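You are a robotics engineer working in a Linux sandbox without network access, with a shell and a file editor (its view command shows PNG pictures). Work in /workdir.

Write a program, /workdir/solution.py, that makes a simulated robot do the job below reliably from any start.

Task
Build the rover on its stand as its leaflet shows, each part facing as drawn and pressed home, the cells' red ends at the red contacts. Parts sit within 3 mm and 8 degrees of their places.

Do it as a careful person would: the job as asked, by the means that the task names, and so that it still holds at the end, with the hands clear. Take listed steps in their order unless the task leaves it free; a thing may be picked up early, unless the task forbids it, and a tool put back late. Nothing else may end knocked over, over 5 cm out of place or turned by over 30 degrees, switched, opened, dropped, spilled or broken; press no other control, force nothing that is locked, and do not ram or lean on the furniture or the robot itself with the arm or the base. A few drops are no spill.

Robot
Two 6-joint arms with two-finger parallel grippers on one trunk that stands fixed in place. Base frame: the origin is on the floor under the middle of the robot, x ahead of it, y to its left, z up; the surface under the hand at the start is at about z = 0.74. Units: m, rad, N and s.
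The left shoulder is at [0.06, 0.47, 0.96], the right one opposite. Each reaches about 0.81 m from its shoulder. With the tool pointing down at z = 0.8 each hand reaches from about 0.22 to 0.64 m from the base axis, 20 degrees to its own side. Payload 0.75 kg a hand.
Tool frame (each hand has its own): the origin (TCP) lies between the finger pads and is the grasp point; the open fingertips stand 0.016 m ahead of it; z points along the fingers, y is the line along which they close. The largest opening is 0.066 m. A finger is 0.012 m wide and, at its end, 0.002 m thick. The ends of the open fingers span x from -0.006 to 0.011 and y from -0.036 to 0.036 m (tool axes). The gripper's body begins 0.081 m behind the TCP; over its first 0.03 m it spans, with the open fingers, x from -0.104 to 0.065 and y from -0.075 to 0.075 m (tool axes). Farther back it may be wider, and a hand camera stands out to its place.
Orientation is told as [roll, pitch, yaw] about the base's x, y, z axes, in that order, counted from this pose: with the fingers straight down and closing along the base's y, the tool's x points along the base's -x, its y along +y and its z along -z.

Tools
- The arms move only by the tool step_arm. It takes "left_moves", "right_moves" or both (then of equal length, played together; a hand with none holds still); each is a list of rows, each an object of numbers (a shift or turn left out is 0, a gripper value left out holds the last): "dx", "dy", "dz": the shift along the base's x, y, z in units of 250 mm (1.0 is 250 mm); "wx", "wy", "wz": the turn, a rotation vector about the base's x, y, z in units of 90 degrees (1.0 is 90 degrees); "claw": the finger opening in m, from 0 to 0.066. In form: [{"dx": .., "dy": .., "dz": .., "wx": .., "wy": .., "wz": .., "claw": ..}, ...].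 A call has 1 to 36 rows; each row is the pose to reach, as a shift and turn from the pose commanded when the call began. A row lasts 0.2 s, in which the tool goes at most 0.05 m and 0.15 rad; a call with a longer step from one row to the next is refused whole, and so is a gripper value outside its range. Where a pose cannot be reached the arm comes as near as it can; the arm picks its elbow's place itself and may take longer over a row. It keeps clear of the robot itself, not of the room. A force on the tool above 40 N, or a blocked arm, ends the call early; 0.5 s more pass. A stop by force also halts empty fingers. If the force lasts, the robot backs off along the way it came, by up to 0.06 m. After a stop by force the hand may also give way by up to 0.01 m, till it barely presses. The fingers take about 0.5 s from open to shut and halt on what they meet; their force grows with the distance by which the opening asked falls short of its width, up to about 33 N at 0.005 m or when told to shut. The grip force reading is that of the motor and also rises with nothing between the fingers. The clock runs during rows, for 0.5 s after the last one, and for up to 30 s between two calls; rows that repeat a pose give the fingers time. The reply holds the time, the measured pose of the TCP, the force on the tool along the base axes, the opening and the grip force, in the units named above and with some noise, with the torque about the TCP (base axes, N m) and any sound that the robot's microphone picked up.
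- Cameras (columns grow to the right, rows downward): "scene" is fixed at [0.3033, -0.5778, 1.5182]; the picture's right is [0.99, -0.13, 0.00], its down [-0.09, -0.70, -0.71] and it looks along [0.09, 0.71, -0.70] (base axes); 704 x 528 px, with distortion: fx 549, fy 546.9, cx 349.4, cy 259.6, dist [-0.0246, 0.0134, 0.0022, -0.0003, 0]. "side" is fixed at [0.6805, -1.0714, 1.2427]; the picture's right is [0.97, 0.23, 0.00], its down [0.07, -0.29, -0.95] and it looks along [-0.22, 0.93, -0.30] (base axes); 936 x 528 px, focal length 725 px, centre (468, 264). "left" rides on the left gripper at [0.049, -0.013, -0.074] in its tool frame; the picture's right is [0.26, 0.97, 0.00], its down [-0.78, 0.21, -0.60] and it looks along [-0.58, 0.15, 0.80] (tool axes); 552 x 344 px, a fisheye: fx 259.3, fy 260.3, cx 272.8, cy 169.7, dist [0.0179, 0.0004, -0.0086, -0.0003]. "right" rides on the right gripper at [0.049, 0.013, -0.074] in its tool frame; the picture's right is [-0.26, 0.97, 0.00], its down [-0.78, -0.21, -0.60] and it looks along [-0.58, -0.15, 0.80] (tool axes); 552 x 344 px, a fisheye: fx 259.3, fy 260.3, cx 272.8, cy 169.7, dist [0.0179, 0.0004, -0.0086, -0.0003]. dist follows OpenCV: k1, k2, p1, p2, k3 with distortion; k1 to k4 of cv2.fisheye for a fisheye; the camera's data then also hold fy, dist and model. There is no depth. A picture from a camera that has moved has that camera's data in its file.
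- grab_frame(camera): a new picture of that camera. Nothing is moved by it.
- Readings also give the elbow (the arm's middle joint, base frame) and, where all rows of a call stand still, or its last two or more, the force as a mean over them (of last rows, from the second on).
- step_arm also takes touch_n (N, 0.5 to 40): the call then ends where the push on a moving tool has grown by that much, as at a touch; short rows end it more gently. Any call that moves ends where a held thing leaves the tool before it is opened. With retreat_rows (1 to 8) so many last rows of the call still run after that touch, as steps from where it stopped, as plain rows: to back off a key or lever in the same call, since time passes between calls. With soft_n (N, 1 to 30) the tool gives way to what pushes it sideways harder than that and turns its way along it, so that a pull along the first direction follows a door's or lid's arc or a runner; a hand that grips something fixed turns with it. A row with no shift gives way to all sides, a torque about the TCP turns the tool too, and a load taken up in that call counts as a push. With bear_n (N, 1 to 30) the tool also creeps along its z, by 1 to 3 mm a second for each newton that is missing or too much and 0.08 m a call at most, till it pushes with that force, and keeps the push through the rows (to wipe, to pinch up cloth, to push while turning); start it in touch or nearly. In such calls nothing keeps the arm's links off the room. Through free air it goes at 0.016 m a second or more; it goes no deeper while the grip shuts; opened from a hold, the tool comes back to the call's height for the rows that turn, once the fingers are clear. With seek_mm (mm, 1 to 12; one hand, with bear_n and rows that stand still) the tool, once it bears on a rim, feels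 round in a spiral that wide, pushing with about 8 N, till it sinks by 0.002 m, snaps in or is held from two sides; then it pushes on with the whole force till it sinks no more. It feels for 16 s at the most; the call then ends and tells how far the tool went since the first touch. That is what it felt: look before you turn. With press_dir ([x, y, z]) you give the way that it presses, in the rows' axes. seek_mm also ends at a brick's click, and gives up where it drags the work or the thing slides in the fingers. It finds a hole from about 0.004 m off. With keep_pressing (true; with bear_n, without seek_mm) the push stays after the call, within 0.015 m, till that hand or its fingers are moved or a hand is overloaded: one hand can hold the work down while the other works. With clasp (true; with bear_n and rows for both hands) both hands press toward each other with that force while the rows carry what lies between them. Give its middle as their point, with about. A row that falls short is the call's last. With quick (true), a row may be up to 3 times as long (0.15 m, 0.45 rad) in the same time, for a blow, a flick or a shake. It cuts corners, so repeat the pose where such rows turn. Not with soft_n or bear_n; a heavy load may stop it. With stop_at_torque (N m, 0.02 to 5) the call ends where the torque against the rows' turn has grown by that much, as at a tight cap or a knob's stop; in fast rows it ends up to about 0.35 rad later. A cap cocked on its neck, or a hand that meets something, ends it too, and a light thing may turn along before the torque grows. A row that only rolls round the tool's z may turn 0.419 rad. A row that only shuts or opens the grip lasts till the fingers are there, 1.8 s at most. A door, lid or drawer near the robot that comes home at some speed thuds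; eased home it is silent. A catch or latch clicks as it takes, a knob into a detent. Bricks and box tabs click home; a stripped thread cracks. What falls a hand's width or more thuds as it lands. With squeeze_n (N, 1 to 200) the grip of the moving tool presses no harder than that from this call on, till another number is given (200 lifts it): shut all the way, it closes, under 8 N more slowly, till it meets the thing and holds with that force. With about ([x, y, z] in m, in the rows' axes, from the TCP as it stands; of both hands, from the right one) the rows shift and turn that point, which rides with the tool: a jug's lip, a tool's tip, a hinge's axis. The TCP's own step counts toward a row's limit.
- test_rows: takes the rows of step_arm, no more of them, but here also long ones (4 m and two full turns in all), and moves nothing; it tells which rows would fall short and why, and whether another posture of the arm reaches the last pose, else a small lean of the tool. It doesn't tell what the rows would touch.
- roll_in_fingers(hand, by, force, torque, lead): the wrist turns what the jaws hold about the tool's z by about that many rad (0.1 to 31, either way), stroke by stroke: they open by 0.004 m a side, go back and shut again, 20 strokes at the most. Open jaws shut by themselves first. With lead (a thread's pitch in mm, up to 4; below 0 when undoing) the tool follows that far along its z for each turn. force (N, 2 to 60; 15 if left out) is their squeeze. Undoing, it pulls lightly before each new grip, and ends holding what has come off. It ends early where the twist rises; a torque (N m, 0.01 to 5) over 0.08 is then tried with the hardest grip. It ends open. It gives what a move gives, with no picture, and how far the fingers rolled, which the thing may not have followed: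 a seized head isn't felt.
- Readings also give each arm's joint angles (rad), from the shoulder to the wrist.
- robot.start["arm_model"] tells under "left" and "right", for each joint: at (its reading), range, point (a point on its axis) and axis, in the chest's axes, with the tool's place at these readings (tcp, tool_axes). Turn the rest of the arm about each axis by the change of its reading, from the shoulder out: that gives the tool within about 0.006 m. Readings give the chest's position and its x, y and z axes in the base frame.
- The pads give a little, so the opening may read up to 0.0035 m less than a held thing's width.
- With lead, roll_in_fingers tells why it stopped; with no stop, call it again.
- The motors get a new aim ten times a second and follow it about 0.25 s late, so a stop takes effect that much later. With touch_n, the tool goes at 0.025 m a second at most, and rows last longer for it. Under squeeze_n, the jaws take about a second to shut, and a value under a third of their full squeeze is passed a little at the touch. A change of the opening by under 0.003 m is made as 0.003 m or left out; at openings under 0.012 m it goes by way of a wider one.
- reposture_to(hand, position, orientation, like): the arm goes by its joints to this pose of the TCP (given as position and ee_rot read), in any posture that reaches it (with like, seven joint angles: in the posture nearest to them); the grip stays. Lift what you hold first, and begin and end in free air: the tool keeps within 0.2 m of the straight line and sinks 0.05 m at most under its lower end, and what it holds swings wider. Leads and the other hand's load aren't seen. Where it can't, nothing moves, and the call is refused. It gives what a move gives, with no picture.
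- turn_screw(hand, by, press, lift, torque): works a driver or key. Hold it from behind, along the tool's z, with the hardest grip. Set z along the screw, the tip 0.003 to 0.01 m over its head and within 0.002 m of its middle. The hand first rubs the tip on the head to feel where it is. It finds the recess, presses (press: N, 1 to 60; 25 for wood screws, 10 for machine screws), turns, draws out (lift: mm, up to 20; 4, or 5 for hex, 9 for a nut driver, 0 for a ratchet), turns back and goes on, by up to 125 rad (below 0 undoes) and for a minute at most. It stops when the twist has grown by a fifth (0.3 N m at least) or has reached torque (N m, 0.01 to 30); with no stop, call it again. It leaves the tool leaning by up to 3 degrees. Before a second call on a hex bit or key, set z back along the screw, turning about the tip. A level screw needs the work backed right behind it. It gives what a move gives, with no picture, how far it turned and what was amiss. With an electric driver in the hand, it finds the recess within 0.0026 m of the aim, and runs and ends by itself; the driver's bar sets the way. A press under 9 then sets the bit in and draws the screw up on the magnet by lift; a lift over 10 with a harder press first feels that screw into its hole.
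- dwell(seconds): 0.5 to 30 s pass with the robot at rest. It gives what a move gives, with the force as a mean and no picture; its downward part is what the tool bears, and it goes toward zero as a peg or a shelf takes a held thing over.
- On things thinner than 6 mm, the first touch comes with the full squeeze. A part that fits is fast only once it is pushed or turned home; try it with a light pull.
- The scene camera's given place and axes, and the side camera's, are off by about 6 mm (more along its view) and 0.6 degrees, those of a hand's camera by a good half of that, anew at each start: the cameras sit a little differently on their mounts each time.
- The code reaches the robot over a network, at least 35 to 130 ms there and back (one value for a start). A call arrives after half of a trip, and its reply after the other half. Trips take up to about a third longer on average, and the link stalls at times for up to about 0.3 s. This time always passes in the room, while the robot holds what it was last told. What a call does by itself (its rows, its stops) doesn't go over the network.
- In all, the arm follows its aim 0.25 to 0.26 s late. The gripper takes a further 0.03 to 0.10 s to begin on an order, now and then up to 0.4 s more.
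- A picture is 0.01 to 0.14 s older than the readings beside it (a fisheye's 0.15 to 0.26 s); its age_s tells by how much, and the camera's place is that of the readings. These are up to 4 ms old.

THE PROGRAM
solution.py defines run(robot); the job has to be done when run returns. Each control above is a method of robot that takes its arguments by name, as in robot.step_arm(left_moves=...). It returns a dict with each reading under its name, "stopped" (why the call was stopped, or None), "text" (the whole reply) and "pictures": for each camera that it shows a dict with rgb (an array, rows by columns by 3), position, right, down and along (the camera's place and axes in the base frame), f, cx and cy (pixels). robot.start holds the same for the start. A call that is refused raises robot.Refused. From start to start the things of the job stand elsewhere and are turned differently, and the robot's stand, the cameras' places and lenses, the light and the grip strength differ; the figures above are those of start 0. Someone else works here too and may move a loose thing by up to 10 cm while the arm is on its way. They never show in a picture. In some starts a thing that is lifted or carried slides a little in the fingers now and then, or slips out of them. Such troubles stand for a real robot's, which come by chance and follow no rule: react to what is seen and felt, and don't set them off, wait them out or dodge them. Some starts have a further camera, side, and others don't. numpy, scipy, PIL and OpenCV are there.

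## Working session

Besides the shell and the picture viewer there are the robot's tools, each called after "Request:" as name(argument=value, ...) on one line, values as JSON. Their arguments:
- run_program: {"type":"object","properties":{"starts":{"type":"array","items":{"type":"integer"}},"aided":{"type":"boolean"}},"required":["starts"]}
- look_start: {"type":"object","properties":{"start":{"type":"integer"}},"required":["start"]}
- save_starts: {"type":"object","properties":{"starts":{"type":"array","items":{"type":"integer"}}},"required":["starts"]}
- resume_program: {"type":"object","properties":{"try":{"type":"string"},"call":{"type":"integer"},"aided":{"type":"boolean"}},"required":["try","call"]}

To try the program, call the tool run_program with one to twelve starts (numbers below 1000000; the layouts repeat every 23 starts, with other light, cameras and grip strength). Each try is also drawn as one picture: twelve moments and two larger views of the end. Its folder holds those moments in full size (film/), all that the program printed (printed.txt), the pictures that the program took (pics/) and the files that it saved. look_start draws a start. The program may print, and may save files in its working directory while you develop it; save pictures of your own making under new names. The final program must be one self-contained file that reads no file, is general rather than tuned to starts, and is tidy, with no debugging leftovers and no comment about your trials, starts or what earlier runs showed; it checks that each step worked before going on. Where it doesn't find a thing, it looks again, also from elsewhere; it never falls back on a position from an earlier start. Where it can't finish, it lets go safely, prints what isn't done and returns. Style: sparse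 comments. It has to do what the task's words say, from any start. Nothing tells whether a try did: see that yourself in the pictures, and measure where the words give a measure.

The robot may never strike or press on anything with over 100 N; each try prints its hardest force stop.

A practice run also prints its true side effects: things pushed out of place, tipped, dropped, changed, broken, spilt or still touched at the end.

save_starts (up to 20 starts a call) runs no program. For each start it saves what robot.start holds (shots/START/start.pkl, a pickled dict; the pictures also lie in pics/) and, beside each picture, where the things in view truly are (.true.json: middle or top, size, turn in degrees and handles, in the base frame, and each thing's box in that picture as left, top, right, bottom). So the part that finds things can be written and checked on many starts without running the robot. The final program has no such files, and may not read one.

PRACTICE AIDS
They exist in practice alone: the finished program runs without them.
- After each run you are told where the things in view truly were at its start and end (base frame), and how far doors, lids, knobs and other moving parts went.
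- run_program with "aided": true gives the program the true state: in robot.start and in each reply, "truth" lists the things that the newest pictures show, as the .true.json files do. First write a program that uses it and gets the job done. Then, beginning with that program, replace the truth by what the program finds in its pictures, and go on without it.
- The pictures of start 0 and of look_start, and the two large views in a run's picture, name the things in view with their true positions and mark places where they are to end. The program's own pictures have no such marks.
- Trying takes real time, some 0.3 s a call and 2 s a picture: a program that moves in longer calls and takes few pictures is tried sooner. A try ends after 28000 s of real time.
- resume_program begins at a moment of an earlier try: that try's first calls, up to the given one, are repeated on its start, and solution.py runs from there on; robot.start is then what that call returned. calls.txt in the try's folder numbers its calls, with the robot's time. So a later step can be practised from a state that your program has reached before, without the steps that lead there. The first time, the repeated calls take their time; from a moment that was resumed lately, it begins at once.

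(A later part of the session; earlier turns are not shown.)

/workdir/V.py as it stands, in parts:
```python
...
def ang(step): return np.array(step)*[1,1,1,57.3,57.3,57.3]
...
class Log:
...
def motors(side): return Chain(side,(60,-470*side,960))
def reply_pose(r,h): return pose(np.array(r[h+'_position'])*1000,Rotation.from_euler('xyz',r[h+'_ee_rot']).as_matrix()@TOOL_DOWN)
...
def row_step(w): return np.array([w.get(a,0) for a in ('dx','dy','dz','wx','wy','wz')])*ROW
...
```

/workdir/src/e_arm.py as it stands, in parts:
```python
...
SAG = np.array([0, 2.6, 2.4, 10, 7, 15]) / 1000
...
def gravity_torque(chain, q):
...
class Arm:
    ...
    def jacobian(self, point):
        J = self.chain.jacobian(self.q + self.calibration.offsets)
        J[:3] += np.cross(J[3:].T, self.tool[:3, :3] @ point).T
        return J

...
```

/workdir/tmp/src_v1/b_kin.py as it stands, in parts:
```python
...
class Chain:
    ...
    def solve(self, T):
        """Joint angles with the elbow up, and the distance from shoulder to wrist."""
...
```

```bash
cd /workdir; cat V.py; cat tmp/s.sh; cat tmp/dry.py
```

```text
import pickle,json,time,sys,glob,os,re
for _f in sorted(glob.glob('/workdir/src/*.py')): exec(compile(open(_f).read(),_f,'exec'))
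def dbg(*a): print(*a)
def dbg_match(*a): pass
dbg_step=dbg_sight=dbg_match
np.set_printoptions(precision=2,suppress=True,linewidth=170)
def start(s): return pickle.load(open(f'/workdir/shots/{s}/start.pkl','rb'))
def gam(rgb,g=.65): return (255*(rgb/255.)**g).astype(np.uint8)
def overlay(p,outlines,sc=3,box=None,g=.65):
    im=cv2.resize(gam(p.rgb,g),None,fx=sc,fy=sc,interpolation=cv2.INTER_CUBIC)
    for o in outlines:
        w=getattr(o,'weights',np.ones(len(o.pixels)))
        for (u,v),a in zip(o.pixels,w): cv2.circle(im,(int(((u+.5)*sc-.5)*16),int(((v+.5)*sc-.5)*16)),13,(0,255,0) if a>.4 else (255,0,255),-1,cv2.LINE_AA,4)
    if box is not None: im=im[max(0,int(box[1]*sc)):int(box[3]*sc),max(0,int(box[0]*sc)):int(box[2]*sc)]
    return im
def around(p,shape,T,size=300,outl=None,pad=1.15,text='',draw=True):
    X=apply(T,shape.middle); c=p.project(X)[0]; r=pad*shape.radius*p.focal[0]/np.linalg.norm(X-p.T[:3,3])+4; k=size/(2*r)
    M=np.array([[k,0,size/2-k*c[0]],[0,k,size/2-k*c[1]]]); im=cv2.warpAffine(gam(p.rgb),M,(size,size),flags=cv2.INTER_CUBIC)
    if draw:
        o=outl or Outline(p,shape,T,[b for b in p.bodies if b[0] is not shape or apart(b[1],T)[0]>8],max(1.5,5/k)); w=getattr(o,'weights',np.ones(len(o.pixels)))
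        for uv,a in zip(o.pixels@M[:,:2].T+M[:,2],w): cv2.circle(im,tuple((uv*16).astype(int)),13,(0,255,0) if a>.4 else (255,0,255),-1,cv2.LINE_AA,4)
    if text: cv2.putText(im,text,(3,14),0,.45,(0,0,0),3); cv2.putText(im,text,(3,14),0,.45,(255,255,0),1)
    return im
def sheet(ims,nc,out='/workdir/tmp/a.png'):
    H=max(i.shape[0] for i in ims); W=max(i.shape[1] for i in ims)
    ims=[np.pad(i,((0,H-i.shape[0]),(0,W-i.shape[1]),(0,0))) for i in ims]
    while len(ims)%nc: ims.append(ims[0]*0)
    cv2.imwrite(out,np.vstack([np.hstack(ims[i:i+nc]) for i in range(0,len(ims),nc)])[...,::-1])
def truth0(s):
    T={}
    for f in glob.glob(f'/workdir/shots/{s%23}/pics/000_*.true.json'):
        for t in json.load(open(f))['things']: T[(t['name'],tuple(t['centre']))]=t
    return list(T.values())
def centre(s):
    w=min([t['centre'] for t in truth0(s) if t['name']=='rover wheel'],key=lambda c:c[1])
    return np.array([w[0]*1000-93,w[1]*1000-172,740])
def ang(step): return np.array(step)*[1,1,1,57.3,57.3,57.3]
class Replay:
    def __init__(s,run):
        D=s.D=pickle.load(open(f'/workdir/runs/{run}/log.pkl','rb')); s.dz=pose((0,0,-2.4*run.startswith('010'))); s.log=D['log']; s.n=int(run.split('start')[1]); s.c=centre(s.n); s.cal=[]
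        for k,a in enumerate(D['arms']):
            c=Calibration(Chain(2*k-1,a['shoulder'],a['heading'])); S=a['sightings']; c.add(*S[0]); c.sightings=list(S[:-1]); c.add(*S[-1]); c.add(*c.sightings.pop()); s.cal.append(c)
        T=D['easel']; s.fixed=STATION+[(LEAFLET,T),(LEAFLET_FOOT,T@inv(LEAFLET_LEAN))]
        s.racked=[(CELL,pose((-115.7+40*k,159.8,4))) for k in range(2)]+[(WHEEL,pose((92.2,171+46*k,31))) for k in range(4)]
    def pic(s,i,extra=[]):
        e=s.log[i]; p=Picture(e['data']); tools=[s.dz@c.predict(q)[0] for c,q in zip(s.cal,e['q'])]
        k={'left':0,'right':1}.get(e['cam']); T=s.dz@s.D['scene'] if k is None else tools[k]@s.D['arms'][k]['mount']
        p.hands=[(finger_shape(round(g) or -2),t) for g,t in zip(e['gap'],tools)]
        return p.posed(T,s.fixed+s.racked+extra+p.hands)
CELL,WHEEL=Shape(cell()),Shape(wheel())
NAMES={'rover computer':'computer','rover heat sink':'heat sink','motor board':'motor board','rover fuse':'fuse','rover lamp':'lamp','laser scanner':'scanner','camera mast':'mast','range sensor':'range sensor','rover bumper':'bumper','rover wheel':'wheel','rover cell':'cell'}
def groups(R):
    G={}
    for i,e in enumerate(R.log):
        if isinstance(e['tag'],tuple) and e['tag'][0] in NAMES: G.setdefault((NAMES[e['tag'][0]],tuple(e['tag'][1])),[]).append(i)
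    return G
class FakeRobot:
    def __init__(s,n): s.start=start(n)
def offline(run, cls=None):
    """A bench with a replay's calibration and parts found from its pictures."""
    R=Replay(run); R.racked=[]
    b=(cls or Finder)(FakeRobot(R.n),[Part(x.name) for x in SEATS]); b.easel=R.fixed[3:]; b.margin=20
    for a,c,d in zip(b.arms,R.cal,R.D['arms']):
        a.chain=c.chain; a.calibration=c; a.mount=d['mount']
        T=a.motors.forward(a.home); b.link.reply[a.name+'_position']=T[:3,3]/1000; b.link.reply[a.name+'_ee_rot']=Rotation.from_matrix(T[:3,:3]@TOOL_DOWN).as_euler('xyz')
    f=f'/workdir/tmp/found_{run}.pkl'
    if not os.path.exists(f):
        C=Chart([R.pic(i) for i in range(17)])
        for p in b.lost(): b.identify(p,C)
        pickle.dump([p.T for p in b.parts],open(f,'wb'))
    for p,T in zip(b.parts,pickle.load(open(f,'rb'))):
        p.T=T.copy()
        if p.name not in RACKED: p.T[2,3]-=min(p.kind.lowest(p.T),0) if p.kind.lowest(p.T)<0 else p.kind.lowest(p.T)*(p.kind.lowest(p.T)<3)
    return b
class Log:
    def __init__(s,run):
        D=s.D=pickle.load(open(f'/workdir/runs/{run}/log.pkl','rb')); s.n=int(run.split('start')[1]); s.c=centre(s.n); s.calls,s.pics,s.matches=D['calls'],D['pics'],D['matches']
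    def pic(s,i,but=()):
        e=s.pics[i]; p=Picture(dict(e['data'],rgb=cv2.imdecode(e['jpg'],1))); k={'left':0,'right':1}.get(e['cam'])
        p.hands=[(finger_shape(round(g) or -2),t) for g,t in zip(e['gap'],e['tool'])]
        bodies=[(CHASSIS,e.get('rover',pose()))]+STATION[1:]+list(zip((LEAFLET,LEAFLET_FOOT),e['easel']))+p.hands
        for n,T,h,grip,seated in e['parts']:
            if n in but and not seated: continue
            if h: bodies.append((KINDS[n].shape,e['tool'][h=='right']@grip))
            elif T is not None: bodies.append((KINDS[n].shape,T))
        return p.posed(e['scene'] if k is None else e['tool'][k]@e['mount'][k],bodies)
def motors(side): return Chain(side,(60,-470*side,960))
def reply_pose(r,h): return pose(np.array(r[h+'_position'])*1000,Rotation.from_euler('xyz',r[h+'_ee_rot']).as_matrix()@TOOL_DOWN)
ROW=np.array([250,250,250,np.pi/2,np.pi/2,np.pi/2])
def row_step(w): return np.array([w.get(a,0) for a in ('dx','dy','dz','wx','wy','wz')])*ROW
def bench_from(run, i, cls=None):
    """The bench as it was believed to be at picture i of a run."""
    L=Log(run); e=L.pics[i]
    b=(cls or Builder)(FakeRobot(L.n%23),[Part(x.name) for x in SEATS]); b.margin=20; b.easel=list(zip((LEAFLET,LEAFLET_FOOT),e['easel'])); b.rover=e['rover']; b.scene_camera=e['scene']
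    for k,(a,d) in enumerate(zip(b.arms,L.D['arms'])):
        a.chain=Chain(2*k-1,d['shoulder'],d['heading']); c=a.calibration=Calibration(a.chain); S=d['sightings']; c.add(*S[0]); c.sightings=list(S[:-1]); c.add(*S[-1]); c.add(*c.sightings.pop()); a.mount=d['mount']
        T=a.motors.forward(e['q'][k]); b.link.reply[a.name+'_position']=T[:3,3]/1000; b.link.reply[a.name+'_ee_rot']=Rotation.from_matrix(T[:3,:3]@TOOL_DOWN).as_euler('xyz'); b.link.reply[a.name+'_finger_gap']=e['gap'][k]/1000
        a.aim=a.q-a.sag(a.q)
    a=b.arms[0]; R=rot(-a.chain.heading*EZ); origin=pose(a.motors.shoulder-R@a.chain.shoulder,R)
    b.walls.append((Shape([box("blind", (PEDESTAL[0] - 300, 0), (300, 620), (600, PEDESTAL[1]))], 100), inv(origin)))
    for p,s,(n,T,h,grip,seated) in zip(b.parts,SEATS,e['parts']):
        p.T,p.grip,p.seat=T,grip,s if seated else None
        if h: p.holder=b.arms[h=='right']; p.holder.load=p; p.width=p.holder.gap+1; p.likeness=1
    return L,b
#!/bin/bash
# condensed log: s.sh RUN [regex]
sed -E 's/np\.float64\(([0-9.]{1,4})[0-9e-]*\)/\1/g; s/ +/ /g' runs/$1/dbg.txt | grep -E "${2:-pick|!!|peck|unsnap|after|GAVE|~|pressed home|unheard|no hold|next .*(hand_over|set_down)}" | cut -c1-${3:-120}
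exec(open('/workdir/V.py').read())
np.set_printoptions(precision=1)
QUIET=('  feel','  press','  eased','grip','closed','peck','slid','after','steady')
def dbg(*a):
    if not str(a[0]).startswith(QUIET): print('%4.0f'%B.link.reply['t'],*a)
class Kin:
    """Rows are followed exactly; the world is an oracle."""
    def __init__(s,b): s.b=b; s.cmd={a.name:a.motors.forward(a.aim) for a in b.arms}; s.r=dict(b.link.reply); s.r['t']=0; s.snap=False; s.want=None
    def step_arm(s,**k):
        r=s.r=dict(s.r); r['stopped']=None; r['text']='heard: snap'*s.snap; s.snap=False
        for a in s.b.arms:
            h=a.name
            if h+'_moves' in k:
                rows=k[h+'_moves']; assert len(rows)<=36; T0=P=s.cmd[h]; r['t']+=.6+.2*len(rows)
                for w in rows:
                    T=nudged(T0,row_step(w)); d=apart(P,T); assert d[0]<50 and d[1]<.15,d; P=T
                s.cmd[h]=T; qa=a.motors.solve(T)[0]; q=a.q; goal=qa+a.sag(qa+a.sag(qa)); pl=.8*a.play(goal); q=np.clip(q,goal-pl,goal+pl); T=a.motors.forward(q)
                r[h+'_position']=T[:3,3]/1000; r[h+'_ee_rot']=Rotation.from_matrix(T[:3,:3]@TOOL_DOWN).as_euler('xyz'); r[h+'_ft_force']=np.zeros(3)
                if 'claw' in rows[-1]: r[h+'_finger_gap']=rows[-1]['claw'] or (s.want or 0)/1000
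        return r
class Dry(Builder):
    def look(s,arm,*but): s.jolted=False
    def examine(s,part): pass
    @staticmethod
    def match(part,T,*a): return T,1.0
    def close_on(s,arm,part,seen,G,width,skew=(0,0)):
        s.link.robot.want=width-.8; g=Builder.close_on(arm,part,seen,G,width,skew); s.link.robot.want=None; return g
    def press(s,*a): s.link.robot.snap=True; return Builder.press(s,*a)
def bench_at(run,xy=None):
    b=offline(run,Dry); c=centre(int(run.split('start')[1])) if xy is None else np.r_[xy,740]
    for a in b.arms:
        if xy is not None: a.set_origin(pose(c)); a.calibration.offsets=RANDOM.normal(size=6)*np.array([1,1.5,2,3,3,3])*DEG*.8
        a.aim=a.q-a.sag(a.q)
    b.walls.append((Shape([box("blind", (PEDESTAL[0] - 300, 0), (300, 620), (600, PEDESTAL[1]))], 100), pose(-c)))
    b.link.robot=Kin(b); b.link.reply=b.link.robot.r; return b
if __name__=='__main__':
    B=bench_at(sys.argv[1],eval(sys.argv[2]) if len(sys.argv)>2 else None); t=time.time()
    for seat in SEATS: B.fill(seat)
    print('cpu',time.time()-t,'t',B.link.reply['t'])
```

View /workdir/start0/pics/000_scene.png

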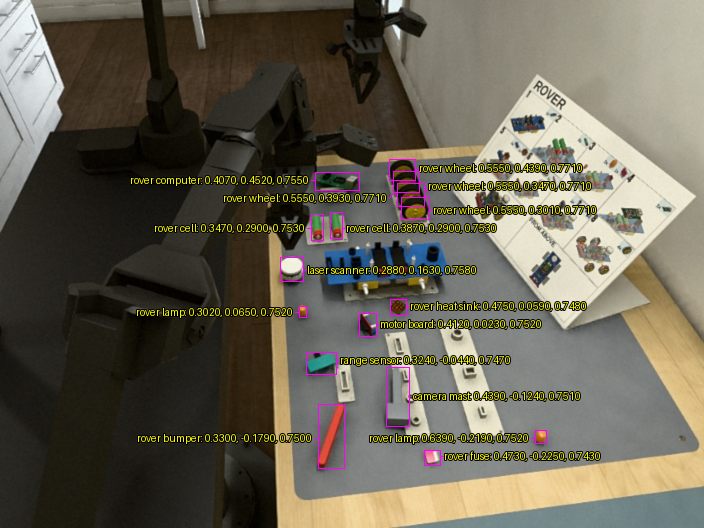

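```bash
cd /workdir; ls runs; tmp/s.sh 014_start0 '.' 150 | sed -n 1,140p
```

```text
003_start1
004_start0
005_start0
006_start4
007_start4
008_start19
008_start6
008_start8
009_start4
010_start0
010_start13
010_start20
010_start4
011_start0
011_start13
012_start13
013_start13
014_start0
014_start13
014_start20
014_start4
014_start6
014_start9
 76 c40 p17 identify computer [-68. 328. 5.] [1.4 0.9] 4
 76 c40 p17 identify bumper [-124. -292. 15.] [1.4 1.2] 4
 76 c40 p17 identify motor board [236. 176. 30.] [0.3 0.2] 4
 76 c40 p17 identify motor board [ -48. -100. 5.] [0.7 0.6] 4
 76 c40 p17 identify motor board [288. -44. 30.] [0.2 0.2] 4
 76 c40 p17 identify motor board [-132. -464. 5.] [0.1 0.1] 3
 76 c40 p17 identify motor board [ 260. -464. 5.] [0.1 0. ] 4
 76 c40 p17 identify motor board [ 340. -464. 5.] [0.2 0.2] 2
 76 c40 p17 identify range sensor [-132. -176. 15.] [0.9 0.9] 4
 76 c40 p17 identify fuse [ 8. -356. 5.] [1.6 1.6] 4
 76 c40 p17 identify heat sink [ 12. -72. 5.] [0.6 0.5] 4
 76 c40 p17 identify heat sink [-160. -64. 15.] [0.3 0.3] 4
 76 c40 p17 identify heat sink [ 176. -348. 15.] [0.4 0.4] 4
 76 c40 p17 identify heat sink [276. -44. 15.] [0.2 0.1] 4
 76 c40 p17 identify heat sink [236. 180. 30.] [0.2 0.2] 4
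 76 c40 p17 identify heat sink [256. 164. 30.] [0. 0.] 3
 76 c40 p17 identify lamp [-160. -64. 15.] [0.9 0.7] 4
 76 c40 p17 identify lamp [ 176. -348. 15.] [1. 0.7] 4
 76 c40 p17 identify scanner [-176. 40. 15.] [1.2 1.1] 4
 76 c40 p17 identify mast [ -32. -252. 15.] [0.5 0.4] 4
 76 c40 p17 identify mast [264. -52. 5.] [0. 0.] 4
 76 c40 p17 identify mast [ 280. -120. 5.] [0. 0.] 4
 76 c40 p17 identify mast [ 340. -148. 5.] [0. 0.] 3
 76 c40 p17 identify mast [248. 12. 5.] [0. 0.] 4
 76 c40 p17 identify mast [232. 84. 5.] [0. 0.] 4
 99 c44 p19 examine cell [1.4 1.4 1.3] [0.54] (1.18, 0.03)
 99 c44 p19 pick cell left total 1.2 value 0.0 sweeps 0 (0, 0) 18.0 [-0.3 -0. -1. ] [ 0.9 0. 12.5]
 118 c56 p20 closed cell [-0.4 -0.2] gap 17.0 of 18.0 33.1
 120 c58 p21 grip cell 1.43 gap 17.0 [ 0. 0. -0.8 -0.2 1.1 -0.3]
 120 c58 p21 next cell left [('insert', 0.1)]
 124 c60 p22 grip cell 1.43 gap 17.0 [ 0.1 -0.1 0.6 -0.1 -2.6 0.1]
 126 c62 p23 grip cell 1.40 gap 17.0 [ 0. 0. 0. -0.1 0.2 -0. ]
 126 c62 p23 peck cell 0 [0. 0. 0.]
 137 c72 p23 feel [ 0.3 -0.4 4.8] push 4.3 [-0.3 -0.5 4.9]
 137 c72 p23 press [0. 0. 0.] push 4.3 [-0.3 -0.5 4.9] 0
 138 c73 p23 press [-0.4 -0. -2.1] push 5.5 [ 1.6 -1.6 6.1] 0
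 138 c74 p23 ~ None heard: snap
 139 c74 p23 press [-0.7 0.4 -6.1] push 5.9 [ 3.2 -2.4 6.5] 1
 141 c76 p23 eased [-1.1 0.2 -6.4] push 1.0 [ 1. -1.4 1.6]
 144 c79 p24 slid -0.7
 144 c79 p24 after cell True 1.45 [-0.4 1.5 1.2 3.7 1.8 -0.4]
 151 c83 p26 examine cell [1.5 0.5] [0.52] (0.48, 0.05)
 151 c83 p26 pick cell left total 1.8 value 0.0 sweeps 0 (0, 0) 18.0 [-1. 0. -0.3] [ 3.5 -0. 9.9]
 167 c95 p27 closed cell [-0.8 0.2] gap 17.0 of 18.0 32.7
 168 c97 p28 grip cell 1.42 gap 17.0 [ 0.1 0. -1.4 -0.1 1.1 -0.1]
 168 c97 p28 next cell left [('insert', 0.1)]
 172 c99 p29 grip cell 1.36 gap 17.0 [ 0.1 -0. 0.5 -0.1 -1.9 -0. ]
 174 c101 p30 grip cell 1.36 gap 17.0 [ 0. 0. 0. -0.2 -0.6 0. ]
 174 c101 p30 peck cell 0 [0. 0. 0.]
 186 c112 p30 feel [ 0.1 -0.5 5.6] push 3.6 [ 0.9 -1.2 3.3]
 186 c112 p30 press [0. 0. 0.] push 3.6 [ 0.9 -1.2 3.3] 0
 186 c113 p30 press [-0.1 0.1 -1.2] push 6.4 [ 2.1 -2.5 6.1] 0
 188 c114 p30 press [-0.9 0.5 -4.8] push 7.0 [ 3.7 -3.3 6.7] 0
 188 c115 p30 ~ None heard: snap
 189 c115 p30 press [-0.6 0.5 -6.7] push 9.6 [ 3.8 -3.4 9.3] 1
 191 c117 p30 eased [-0.7 0.3 -6.7] push -1.2 [ 0.5 -0.5 -1.5]
 194 c120 p31 slid -0.2
 194 c120 p31 after cell True 1.42 [-0.6 1. 1.5 4.1 -0.6 -0.3]
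 204 c125 p33 examine fuse [2. 1.8 1.7] [1.26] (1.94, 0.05)
 204 c125 p33 pick fuse right total 10.8 value 7.8 sweeps 1 (0, 0) 20.0 [-1. 0. 0.] [ 3.6 -0. 10. ]
 217 c135 p34 !! the fingers can't get round the fuse
 222 c139 p36 examine fuse [1.8 1.8 1.4] [1.36] (0.91, 0.02)
 222 c139 p36 pick fuse right total 11.0 value 7.8 sweeps 1 (0, 0) 20.0 [-1. 0. 0.] [ 3.6 -0. 10. ]
 242 c151 p37 closed fuse [-0.8 -1.4] gap 18.2 of 20.0 32.7
 243 c153 p38 grip fuse 1.61 gap 18.2 [-0.6 -0.6 0.2 -1.2 -0.7 0.2]
 243 c153 p38 next fuse right [('insert', inf), ('hand_over', 8.6)]
 250 c156 p39 grip fuse 1.23 gap 18.2 [-0.3 0. 0.5 0.4 1.2 1.1]
 263 c166 p40 closed fuse [-0.9 0.2] gap 18.0 of 19.0 33.0
 272 c171 p41 grip fuse 1.45 gap 17.7 [ 0.7 0.2 3.9 -0.8 -2.7 0. ]
 272 c171 p41 next fuse left [('insert', 0.3)]
 277 c173 p42 grip fuse 1.72 gap 17.7 [-0.3 0.1 1. -0.4 0.5 0.5]
 279 c175 p43 grip fuse 1.53 gap 17.7 [-0.2 0.1 0.4 -0.2 0.5 -0.2]
 279 c175 p43 peck fuse 0 [0. 0. 0.]
 284 c180 p43 feel [-0.1 -1.5 5.2] push 6.3 [ 0. -0.3 6.7]
 287 c181 p43 feel [ 0.7 -1.5 5. ] push 4.2 [0.4 0.4 4.6]
 288 c182 p43 feel [ 0.8 -1.4 5. ] push 6.7 [ 1.1 -1.3 7.1]
 291 c183 p43 feel [ 0.9 -1.3 5. ] push 5.8 [-1. 1.3 6.2]
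 291 c183 p43 feel [ 0.9 -1.3 5. ] push 5.8 [-1. 1.3 6.2]
 296 c188 p44 grip fuse 1.55 gap 17.7 [-0.1 0. 0.2 -0. 0.3 -0. ]
 296 c188 p44 peck fuse 1 [0. 0.2 0. ]
 305 c197 p44 feel [ 2.9 -0.7 3.6] push 4.7 [-4. 5.1 5.8]
 305 c197 p44 press [0. 0. 0.] push 4.7 [-4. 5.1 5.8] 0
 306 c198 p44 press [ 0. -0. -0.2] push 8.3 [-0.4 -0.1 9.4] 0
 307 c199 p44 press [-0. 0.4 -2.8] push 11.5 [ 0.9 0.5 12.6] 0
 307 c200 p44 ~ None heard: snap
 308 c200 p44 press [-0.2 1. -5.7] push 13.5 [-0.2 1.2 14.6] 1
 310 c202 p44 eased [-0.4 0.8 -5.7] push 1.7 [-1. 1.9 2.8]
 314 c205 p45 slid 0.3
 314 c205 p45 after fuse True 1.09 [ 1.1 -0.1 -1. -0. -1. -0.8]
 322 c209 p47 examine lamp [1. 0.8 0.7] [0.73] (0.59, 0.01)
 322 c209 p47 pick lamp left total 0.3 value 0.1 sweeps 0 (0, 0) 14.0 [-0. 0. -1.] [ 0. 0. 15.2]
 334 c218 p48 closed lamp [1.1 0.1] gap 12.5 of 14.0 33.5
 336 c220 p49 grip lamp 0.77 gap 12.5 [-0.4 0.1 0.1 0.5 0.8 -0. ]
 336 c220 p49 next lamp left [('insert', 0.3)]
 339 c222 p50 grip lamp 0.76 gap 12.5 [-0. 0. -0.1 0.1 0. -0.1]
 340 c224 p51 grip lamp 0.76 gap 12.5 [ 0.2 -0. -0. 0.1 0.3 0. ]
 340 c224 p51 peck lamp 0 [0. 0. 0.]
 348 c231 p51 feel [ 0.3 1.1 -0.2] push 0.2 [-2.7 2. 1. ]
 348 c231 p51 press [0. 0. 0.] push 0.2 [-2.7 2. 1. ] 0
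 349 c232 p51 press [ 0.2 -0.1 -0.2] push 3.5 [-1.6 0.9 4.3] 0
 350 c233 p51 press [ 0.4 -0.2 -0.4] push 9.7 [-0.9 0.2 10.5] 0
 350 c234 p51 ~ None heard: snap
 351 c234 p51 press [ 0.5 -0.6 -1.5] push 13.8 [ 0.5 -1.1 14.6] 1
 353 c236 p51 eased [ 0.3 -0.6 -1.3] push -1.2 [-0.5 0.8 -0.4]
 356 c239 p52 slid -0.0
 356 c239 p52 after lamp True 0.80 [ 0.5 0.1 -1.2 0.2 -1.2 -0.2]
 367 c244 p54 examine lamp [0.9 0.8 0.6] [0.58] (1.59, 0.01)
 367 c244 p54 pick lamp right total 1.7 value 1.1 sweeps 0 (0, 0) 14.0 [-0.7 -0.2 -0.7] [-0. 0. 17.]
 383 c256 p55 closed lamp [-0.4 0.4] gap 12.3 of 14.0 33.1
 385 c258 p56 grip lamp 0.74 gap 12.3 [ 0.1 -0.1 0.2 0.2 0.8 0.2]
 385 c258 p56 next lamp right [('insert', 1.0)]
 399 c262 p57 grip lamp 0.69 gap 12.3 [-0.2 0. 0.1 -0.1 -0.9 -0.1]
 401 c264 p58 grip lamp 0.68 gap 12.3 [ 0. -0. 0. 0.2 -0. 0.1]
 401 c264 p58 peck lamp 0 [0. 0. 0.]
 408 c271 p58 feel [-0.2 0.6 0.5] push 1.2 [-1.3 -3.2 1.4]
 408 c271 p58 press [0. 0. 0.] push 1.2 [-1.3 -3.2 1.4] 0
 409 c272 p58 press [ 0.1 0.1 -0.3] push 6.0 [-1.8 -2.5 6.2] 0
 410 c273 p58 press [ 0. 0.2 -0.8] push 12.6 [ 0.8 1.1 12.8] 0
 412 c274 p58 press [-0. 0.8 -1.4] push 14.0 [-0.8 0.5 14.2] 0
 412 c275 p58 ~ None heard: snap
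 413 c275 p58 press [ 0.2 0.7 -2.2] push 19.2 [-0.1 -0.5 19.4] 1
 416 c278 p58 eased [ 0.2 0.4 -0.9] push -2.1 [-3.6 -5.6 -1.9]
 419 c281 p59 slid -0.2
 419 c281 p59 after lamp True 0.76 [-0. 1.3 -0.7 2.1 0. -0.6]
 430 c286 p61 examine computer [ 0.1 -0. -0.2] [np.float64(-0.030017352157548957)] (35.5, 2.40)
 433 c288 p62 examine computer [-0.1 -0.1 -0.2] [np.float64(-0.1386293613978629)] (39.7, 2.51)
 433 c288 p62 !! the computer isn't where it was seen
 441 c294 p65 identify computer [-136. 384. 5.] [1.7 0.9] 3
 449 c298 p67 examine computer [2. 0.8 0.6] [0.79] (0.97, 0.05)
 449 c298 p67 pick computer left total 2.1 value 1.4 sweeps 0 (0, 0) 16.8 [ 0. -0. -1.] [35.5 0. 9.1]
 466 c309 p68 closed computer [-0.6 0.3] gap 15.8 of 16.8 33.6
 468 c311 p69 grip computer 1.52 gap 15.8 [ 0.1 0.1 -0.4 0.1 -0.3 -0.1]
 468 c311 p69 next computer left [('insert', 1.5)]
 473 c313 p70 grip computer 1.56 gap 15.8 [ 0. -0. 0.1 0.1 0.2 0.1]
 475 c315 p71 grip computer 1.46 gap 15.8 [-0. 0. 0. 0.1 -0.1 0. ]
 475 c315 p71 peck computer 0 [0. 0. 0.]
 479 c319 p71 feel [ 1.9 -0.4 4.8] push 5.5 [ 1.3 -0.7 5.5]
 482 c320 p71 feel [-0.2 -1. 3.6] push 0.2 [-2.3 1.1 0.2]
 483 c321 p71 feel [-0.4 -0.4 0.4] push 3.1 [ 2.1 -0.1 3.1]
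 483 c321 p71 press [0. 0. 0.] push 3.1 [ 2.1 -0.1 3.1] 0
```

```bash
cd /workdir; for r in 014_start0 014_start20 014_start4 014_start6 014_start13; do echo $r; grep -n "~" runs/$r/dbg.txt | grep -v "heard: snap" | cut -c1-260 | head -5; done
cat > tmp/q1.py <<'E'
exec(open('/workdir/V.py').read())
np.set_printoptions(precision=1)
for run in ('014_start0','014_start20'):
    L=Log(run)
    for i,(k,r) in enumerate(L.calls):
        if r and r['stopped']:
            h='left' if 'left_moves' in k else 'right'; print(run,i,h,r['stopped'],len(k[h+'_moves']))
            prev=[x for _,x in L.calls[:i] if x][-1]
            print(' before',np.array(prev[h+'_position'])*1000-L.c,prev[h+'_ft_force'],np.array(prev[h+'_joint angles']).tolist())
            print(' after ',np.array(r[h+'_position'])*1000-L.c,r[h+'_ft_force'],np.array(r[h+'_joint angles']).tolist())
            for w in k[h+'_moves'][:5]: print('   ',ang(row_step(w)))
            print([l for l in r['text'].split('\n') if 'stop' in l or 'force' in l][:6])
E
OMP_NUM_THREADS=1 python tmp/q1.py
```

```text
014_start0
311:1063 c746 p135   ~ None heard: thud, thud, thud
411:1326 c936 p163   ~ stopped in row 3 (left hand): the force on the tool passed its limit at 40 N (the readings are from after the stop); the commanded pose is now the measured one stopped in row 3 (left hand): the force on the tool passed its limit at 40 N 
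014_start20
158: 598 c364 p75   ~ None left hand out of reach, approached as far as the arm can: row 2 (row 2: joint 2 at its end (1 is at the shoulder); short by 0.01 m and 0.0 rad)
163: 604 c369 p77   ~ None left hand out of reach, approached as far as the arm can: row 3 (row 3: joint 2 at its end (1 is at the shoulder); short by 0.008 m and 0.0 rad)
170: 612 c376 p80   ~ None left hand out of reach, approached as far as the arm can: row 1 (row 1: joint 2 at its end (1 is at the shoulder); short by 0.005 m and 0.017 rad)
175: 618 c381 p82   ~ None left hand out of reach, approached as far as the arm can: row 3 (row 3: joint 2 at its end (1 is at the shoulder); short by 0.009 m and 0.017 rad)
180: 624 c386 p84   ~ None left hand out of reach, approached as far as the arm can: row 2 (row 2: joint 2 at its end (1 is at the shoulder); short by 0.008 m and 0.0 rad)
014_start4
014_start6
337:1147 c807 p161   ~ None heard: thud
014_start13
014_start0 935 left stopped in row 3 (left hand): the force on the tool passed its limit at 40 N (the readings are from after the stop); the commanded pose is now the measured one 11
 before [54.9 72.6 52.2] [20.4, -8.5, -17.0] [0.206, 0.841, 0.0, 1.583, 1.381, 1.042, -2.302]
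 after  [54.5 78.1 52.8] [-0.2, 1.5, -1.5] [0.194, 0.84, 0.0, 1.587, 1.37, 1.054, -2.236]
    [-3.6  0.9  0.6 -0.3  2.9  0.3]
    [-16.    3.2   4.9  -0.7   8.1  -0.5]
    [-28.3   6.2   9.2  -0.7  13.3  -1.2]
    [-40.5   9.8  13.4  -0.4  18.5  -2. ]
    [-52.6  13.8  17.7   0.1  23.8  -2.6]
['left_ft_force: [-0.2, 1.5, -1.5]', 'left_grasp_force: 33.2', 'right_ft_force: [0.4, 0.3, -0.4]', 'right_grasp_force: 26.2', 'stops so far: 1, the hardest at 40 N', 'stopped in row 3 (left hand): the force on the tool passed its limit at 40 N (the readings are from after the stop); the commanded pose is now the measured one']
014_start20 1728 right stopped in row 17 (right hand): the force on the tool passed its limit at 44 N (the readings are from after the stop); the commanded pose is now the measured one 19
 before [ -22.9 -111.1   74.7] [-0.4, 0.5, 0.6] [0.136, 0.698, 0.0, 2.0, 1.618, 1.173, -2.735]
 after  [ -17.3 -120.    74.4] [-0.7, -1.0, 5.7] [0.087, 0.969, 0.0, 1.895, 1.794, 1.621, -2.815]
    [ 4.2 -0.7  5.3  1.7 -0.5 -0.3]
    [ 3.7  0.1  3.7  3.3 -0.5 -0.2]
    [ 3.3  0.7  2.   4.9 -0.5 -0.1]
    [ 2.9  1.2  0.5  6.4 -0.6 -0.1]
    [ 2.6  1.4 -1.1  8.  -0.6 -0.1]
['left_ft_force: [0.3, -0.3, -0.2]', 'left_grasp_force: 0.0', 'right_ft_force: [-0.7, -1.0, 5.7]', 'right_grasp_force: 32.5', 'stops so far: 1, the hardest at 44 N', 'stopped in row 17 (right hand): the force on the tool passed its limit at 44 N (the readings are from after the stop); the commanded pose is now the measured one']
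014_start20 1765 right stopped in row 2 (right hand): the force on the tool passed its limit at 43 N (the readings are from after the stop); the commanded pose is now the measured one 2
 before [-19.8 -96.5  56.5] [-19.5, -17.8, 23.4] [0.169, 0.89, 0.0, 1.595, 1.215, 1.405, -1.573]
 after  [-21.2 -95.8  56. ] [-0.3, -0.8, 2.4] [0.175, 0.89, 0.0, 1.585, 1.192, 1.408, -1.555]
    [-4.1  4.5 -2.7 -0.7 -2.1  2.8]
    [-4.1  4.5 -2.7 -0.7 -2.1  2.8]
['left_ft_force: [0.2, 0.1, 0.9]', 'left_grasp_force: 0.1', 'right_ft_force: [-0.3, -0.8, 2.4]', 'right_grasp_force: 32.7', 'stops so far: 2, the hardest at 44 N', 'stopped in row 2 (right hand): the force on the tool passed its limit at 43 N (the readings are from after the stop); the commanded pose is now the measured one']
```

```bash
cd /workdir; tmp/s.sh 014_start0 '.' 130 | sed -n '325,412p' | grep -v "examine\|grip " | cut -c1-110; cat tmp/tr.py; for s in 0 13 4 6; do python tmp/tr.py 014_start$s 'chassis' | tail -8; done
```

```text
1105 c773 p142 peck wheel 0 [0. 0. 0.]
1106 c774 p142 feel [ 6.3 -20.6 12.7] push 4.9 [ 4. -3.9 -0.8]
1109 c775 p142 feel [ 5.9 -22.6 16.1] push 6.9 [ 3.8 -5.9 -0.1]
1112 c776 p142 feel [ 8.1 -20.9 18.9] push -0.3 [-1.5 1.3 -1. ]
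1114 c777 p142 feel [ 7.4 -18.3 13.5] push 4.6 [ 4.4 -3.6 -1.1]
1114 c777 p142 feel [ 7.4 -18.3 13.5] push 4.6 [ 4.4 -3.6 -1.1]
1120 c782 p143 peck wheel 1 [0. 0. 0.]
1136 c797 p143 feel [-1.8 -1.8 -1.2] push 4.7 [ 8.2 -9.9 -3.6]
1136 c797 p143 press [0. 0. 0.] push 4.7 [ 8.2 -9.9 -3.6] 0
1136 c798 p143 press [-0.1 0. 0.4] push 2.2 [ 4.7 -7.4 -7.2] 0
1138 c799 p143 press [-0.1 0.1 0.5] push 6.3 [ 9. -11.5 -6.4] 0
1139 c800 p143 press [-0.2 0.3 0.5] push 7.9 [ 8.8 -13.1 -7.5] 0
1140 c801 p143 press [-0. 0.9 0.5] push 11.6 [ 10.7 -16.8 -3.8] 0
1141 c802 p143 press [-0.2 1.7 0.8] push 11.4 [ 10.4 -16.6 -7.5] 0
1141 c803 p143 ~ None heard: snap
1142 c803 p143 press [-0.1 2.7 0.8] push 11.9 [ 10.3 -17.1 -8.4] 1
1145 c806 p143 eased [0.2 2.7 0.3] push 1.3 [ 3.5 -6.5 -1.4]
1148 c809 p144 slid -0.9
1148 c809 p144 after wheel True 1.35 [ 0.7 0.9 -0.7 -0.9 -0.3 1.3]
1156 c813 p146 pick wheel left total 1.8 value 1.6 sweeps 0 (0, 0) 54.0 [-0.8 0.5 -0.2] [0. 0. 0.]
1171 c823 p147 closed wheel [-1. 0.1] gap 53.0 of 54.0 32.4
1173 c825 p148 next wheel left [('insert', 1.7)]
1184 c830 p150 peck wheel 0 [0. 0. 0.]
1198 c844 p150 feel [-0. -0.8 -0.3] push 4.8 [ 5.8 -10.3 -6.4]
1198 c844 p150 press [0. 0. 0.] push 4.8 [ 5.8 -10.3 -6.4] 0
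1200 c845 p150 press [-0. -0. 0.2] push 3.9 [ 5. -9.4 -5.3] 0
1200 c846 p150 press [-0.1 0.2 0.3] push 9.6 [ 7.5 -15.1 -6.1] 0
1202 c847 p150 press [-0.1 0.3 0.4] push 9.0 [ 8.6 -14.5 -7.9] 0
1202 c848 p150 press [-0.1 0.5 0.5] push 12.9 [ 8.4 -18.4 -7.4] 0
1202 c849 p150 ~ None heard: snap
1204 c849 p150 press [-0.1 1.2 0.6] push 12.4 [ 9.6 -17.9 -7.6] 1
1206 c852 p150 eased [-0.1 1. 0.1] push 0.3 [ 1.6 -5.8 -3.5]
1211 c855 p151 slid -0.0
1211 c855 p151 after wheel True 1.03 [ 0.3 0.1 -0.2 0. 0.7 -0.4]
1223 c860 p153 pick wheel left total 0.9 value 0.4 sweeps 0 (0, 0) 54.0 [ 0.1 0.9 -0.5] [-0. 0. -0.]
1243 c873 p154 closed wheel [1.1 1.4] gap 54.8 of 54.0 33.1
1244 c875 p155 next wheel left [('insert', 0.5)]
1260 c881 p157 peck wheel 0 [0. 0. 0.]
1265 c885 p157 feel [ 1.1 15. 1.4] push 3.9 [-6.7 4.8 3.6]
1266 c886 p157 feel [-0.6 9.5 1.8] push 0.2 [-0.3 1.1 -1. ]
1267 c887 p157 feel [-0.4 9.1 2.1] push 0.3 [-2.2 1.2 -1.1]
1271 c889 p157 feel [-0.6 6.3 3.5] push 0.8 [0.1 1.7 0.1]
1271 c889 p157 press [0. 0. 0.] push 0.8 [0.1 1.7 0.1] 0
1272 c890 p157 press [-0. -0.1 0.1] push 4.0 [-2.4 4.9 -0.7] 0
1273 c891 p157 press [ 0. -0.2 0.3] push 3.5 [ 0. 4.4 -0.5] 0
1274 c892 p157 press [ 0.1 -0.3 0.3] push 4.0 [-0.8 4.9 -0.7] 0
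1275 c893 p157 press [ 0.4 -0.2 0.8] push 6.2 [-1.7 7.1 -1.4] 0
1276 c894 p157 press [ 0.3 -0.2 0.9] push 5.5 [-0.4 6.4 -3.7] 0
1277 c895 p157 press [ 0.3 -0.2 0.9] push 7.2 [ 0.9 8.1 -3.5] 0
1278 c896 p157 press [ 0.3 -0.3 1. ] push 8.1 [-0.6 9. -5.5] 0
1279 c897 p157 press [ 0.3 -0.3 1. ] push 10.4 [ 1.3 11.3 -6.3] 0
1280 c898 p157 press [ 0.3 -0.4 1.1] push 10.9 [-1.5 11.8 -5.5] 0
1281 c899 p157 press [ 0.3 -0.4 1.1] push 11.4 [-1.4 12.3 -5.9] 0
1282 c900 p157 press [ 0.3 -0.5 1.1] push 13.5 [-0.8 14.4 -4.4] 0
1283 c901 p157 press [ 0.3 -0.4 1.1] push 14.4 [-0.8 15.3 -6.6] 0
1284 c902 p157 press [ 0.3 -0.4 1.1] push 13.9 [ 0.3 14.8 -4.9] 0
1285 c903 p157 press [ 0.3 -0.4 1. ] push 14.9 [ 0.9 15.8 -5.3] 0
1286 c904 p157 press [ 0.3 -0.4 1.1] push 15.0 [ 0.1 15.9 -6. ] 0
1295 c913 p157 eased [-0. -0.3 -1.5] push 3.9 [-0.9 4.8 1.7]
1295 c914 p158 slid -0.1
1295 c914 p158 unsnapped wheel [-0.7 6.3 1.1 2. 1.3 0.2]
1299 c917 p159 after wheel False 1.67 [-1.3 8.7 0.2 0.1 1.1 2. ]
1299 c917 p159 !! the left hand finds no way to press
1299 c917 p159 !! the left hand finds no way to press
1299 c917 p159 !! the left hand finds no way to press
1299 c917 p159 !! the left hand finds no way to press
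1299 c917 p159 !! the left hand finds no way to press
1299 c917 p159 !! the left hand finds no way to press
1299 c917 p159 !! the left hand finds no way to press
1299 c917 p159 GAVE UP wheel
1309 c921 p161 pick wheel left total 0.9 value 0.4 sweeps 0 (0, 0) 54.0 [-0. 0.9 -0.5] [0. 0. 0.]
1325 c933 p162 closed wheel [-0.2 0. ] gap 53.0 of 54.0 33.2
1326 c935 p163 next wheel left [('insert', 0.6)]
1326 c936 p163 ~ stopped in row 3 (left hand): the force on the tool passed its limit at 40 N (the readings ar
1328 c936 p163 !! the arm was stopped on its way
# truth timeline: tr.py RUN name
import sys; sys.path.insert(0,'/workdir')
from V import *
L=Log(sys.argv[1]); last={}
for i,e in enumerate(L.pics):
    for t in e['truth'] or []:
        n=NAMES.get(t['name'],t['name'])
        if len(sys.argv)>2 and not re.search(sys.argv[2],n): continue
        c=np.array(t.get('centre',t.get('top')))*1000-L.c
        key=(n,tuple(np.round(c/1.5)))
        if key not in last:
            last[key]=1; print('p%d'%i,n,c,np.array(t.get('size',[]))*1000,t.get('turn',t.get('yaw')),{k:v for k,v in t.items() if k not in('name','centre','size','box','turn')})
```

```bash
cd /workdir; tmp/s.sh 014_start0 '.' 130 | sed -n '318,327p' | cut -c1-130
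cat > tmp/q1.py <<'E'
exec(open('/workdir/V.py').read())
np.set_printoptions(precision=1)
X=[];Y=[]
for run in ('014_start0','014_start13','014_start4','014_start6'):
    L=Log(run); A=L.D['aims']; C=[(k,r) for k,r in L.calls if r]
    # aims[i] is logged before the arm's aim is updated -> aims[i+1] is the aim of call i
    for i,(k,r) in enumerate(C[:-1]):
        h='left' if 'left_moves' in k else 'right'; n=h=='right'; F=np.array(r[h+'_ft_force']); M=np.array(r[h+'_torque'])
        if np.linalg.norm(F)>9 and len(k[h+'_moves'])==2 and not r['stopped']:
            m=motors(2*n-1); q=m.solve(reply_pose(r,h))[0]; lag=A[i+1][n]+SAG*gravity_torque(m,q)-q
            J=m.jacobian(q); tau=-(F@J[:3]/1000+M@J[3:]); X.append(tau); Y.append(lag*1000)
X=np.array(X);Y=np.array(Y); print(len(X))
for j in range(6):
    w=np.abs(X[:,j])>np.percentile(np.abs(X[:,j]),50); a=(X[w,j]@Y[w,j])/(X[w,j]@X[w,j]); print(j,'mrad/Nm %.1f'%a,'rms resid %.1f'%np.std(Y[w,j]-a*X[w,j]),'rms lag %.1f'%np.sqrt((Y[w,j]**2).mean()),'rms tau %.2f'%np.sqrt((X[w,j]**2).mean()))
L=Log('014_start0'); A=L.D['aims']; idx=[i for i,(k,r) in enumerate(L.calls) if r]
for n,i in enumerate(idx):
    if 890<=i<=904:
        k,r=L.calls[i]; m=motors(-1); q=m.solve(reply_pose(r,'left'))[0]; J=m.jacobian(q); F=np.array(r['left_ft_force']); M=np.array(r['left_torque'])
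        print(i,(A[n+1][0]+SAG*gravity_torque(m,q)-q)*1000,-(F@J[:3]/1000+M@J[3:]),F,M*1000)
E
OMP_NUM_THREADS=1 python tmp/q1.py
```

```text
1077 c753 p136 GAVE UP mast
1083 c757 p138 examine wheel [1.] [] (1.56, 0.03)
1083 c757 p138 pick wheel left total 4.0 value 3.7 sweeps 0 (0, 0) 54.0 [-1. -0. -0.] [0. 5. 0.]
1096 c767 p139 closed wheel [-0.2 -0. ] gap 53.5 of 54.0 32.7
1098 c769 p140 grip wheel 1.11 gap 53.5 [-0.6 -0.3 0. 0. -1.2 -1.8]
1098 c769 p140 next wheel left [('insert', 3.8)]
1103 c771 p141 grip wheel 1.24 gap 53.0 [ 1.9 0. -1.8 0.2 4.2 1.2]
1105 c773 p142 grip wheel 1.15 gap 53.0 [ 0.1 -0.1 -0.4 -0.1 -0.2 0.1]
1105 c773 p142 peck wheel 0 [0. 0. 0.]
1106 c774 p142 feel [ 6.3 -20.6 12.7] push 4.9 [ 4. -3.9 -0.8]
486
0 mrad/Nm 13.8 rms resid 6.6 rms lag 49.9 rms tau 3.59
1 mrad/Nm 4.2 rms resid 5.4 rms lag 41.3 rms tau 9.67
2 mrad/Nm 3.3 rms resid 7.2 rms lag 19.8 rms tau 5.65
3 mrad/Nm 14.0 rms resid 5.5 rms lag 23.5 rms tau 1.64
4 mrad/Nm 7.6 rms resid 5.8 rms lag 16.0 rms tau 1.96
5 mrad/Nm 73.4 rms resid 5.0 rms lag 8.0 rms tau 0.08
890 [ 27.7   5.9 -10.5   4.1   7.4   4.6] [ 2.  -0.4 -0.4  0.4  0.3  0. ] [ 0.   4.4 -0.5] [-40. -50.  30.]
891 [ 33.4   4.6 -10.    8.6   9.1   0.4] [ 2.  -0.6 -0.8  0.6  0.2  0.1] [-0.8  4.9 -0.7] [-20. -30. -50.]
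892 [40.   3.7 -9.4 11.2  9.1  2.4] [ 2.8 -1.2 -1.4  0.9  0.4  0. ] [-1.7  7.1 -1.4] [ 60. -60.  40.]
893 [ 46.    3.  -10.4  14.2  10.5  -2.4] [ 2.9 -2.2 -1.5  0.9  0.8 -0. ] [-0.4  6.4 -3.7] [  0. -20.  80.]
894 [ 52.    2.3 -11.9  15.8  12.8   0.7] [ 3.9 -1.9 -1.2  1.   1.   0. ] [ 0.9  8.1 -3.5] [ 10. -10. -40.]
895 [ 58.    1.3 -13.1  16.7  14.2   3.7] [ 4.  -3.2 -2.2  1.5  1.1  0. ] [-0.6  9.  -5.5] [140. -40.  50.]
896 [ 64.    1.7 -13.9  17.8  15.8   6.1] [ 5.5 -3.4 -2.   1.5  1.6  0. ] [ 1.3 11.3 -6.3] [ 50. -10. -10.]
897 [ 70.2   1.  -12.1  20.9  13.5   1.5] [ 5.1 -3.5 -2.7  1.8  1.2  0. ] [-1.5 11.8 -5.5] [150. -60.  50.]
898 [ 76.1   1.7 -12.4  23.3  15.6   1.5] [ 5.3 -3.7 -2.8  1.9  1.3  0. ] [-1.4 12.3 -5.9] [150. -50.  40.]
899 [ 82.2   1.9 -12.5  23.5  16.3   3.2] [ 6.5 -2.8 -2.3  1.7  1.4  0. ] [-0.8 14.4 -4.4] [ 150. -100.  120.]
900 [ 88.7  -0.  -10.1  28.6  14.9   2.3] [ 6.8 -4.1 -3.   2.2  1.7  0. ] [-0.8 15.3 -6.6] [260. -40.  30.]
901 [ 95.3   0.9 -12.4  24.8  15.7   6.6] [ 7.  -2.9 -2.1  1.8  1.7  0.1] [ 0.3 14.8 -4.9] [ 250. -130.   80.]
902 [100.9   1.4 -14.5  26.1  19.1   5.9] [ 7.5 -3.2 -2.2  1.9  1.8  0. ] [ 0.9 15.8 -5.3] [250. -30.   0.]
903 [107.    1.1 -14.6  27.5  18.9   5.2] [ 7.4 -3.6 -2.5  2.1  1.9  0.1] [ 0.1 15.9 -6. ] [ 310. -120.   50.]
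904 [112.7   1.9 -14.7  30.3  20.2   3.8] [ 8.2 -3.3 -2.4  2.2  1.9  0.1] [ 0.7 17.6 -5.4] [320. -40. -50.]
```

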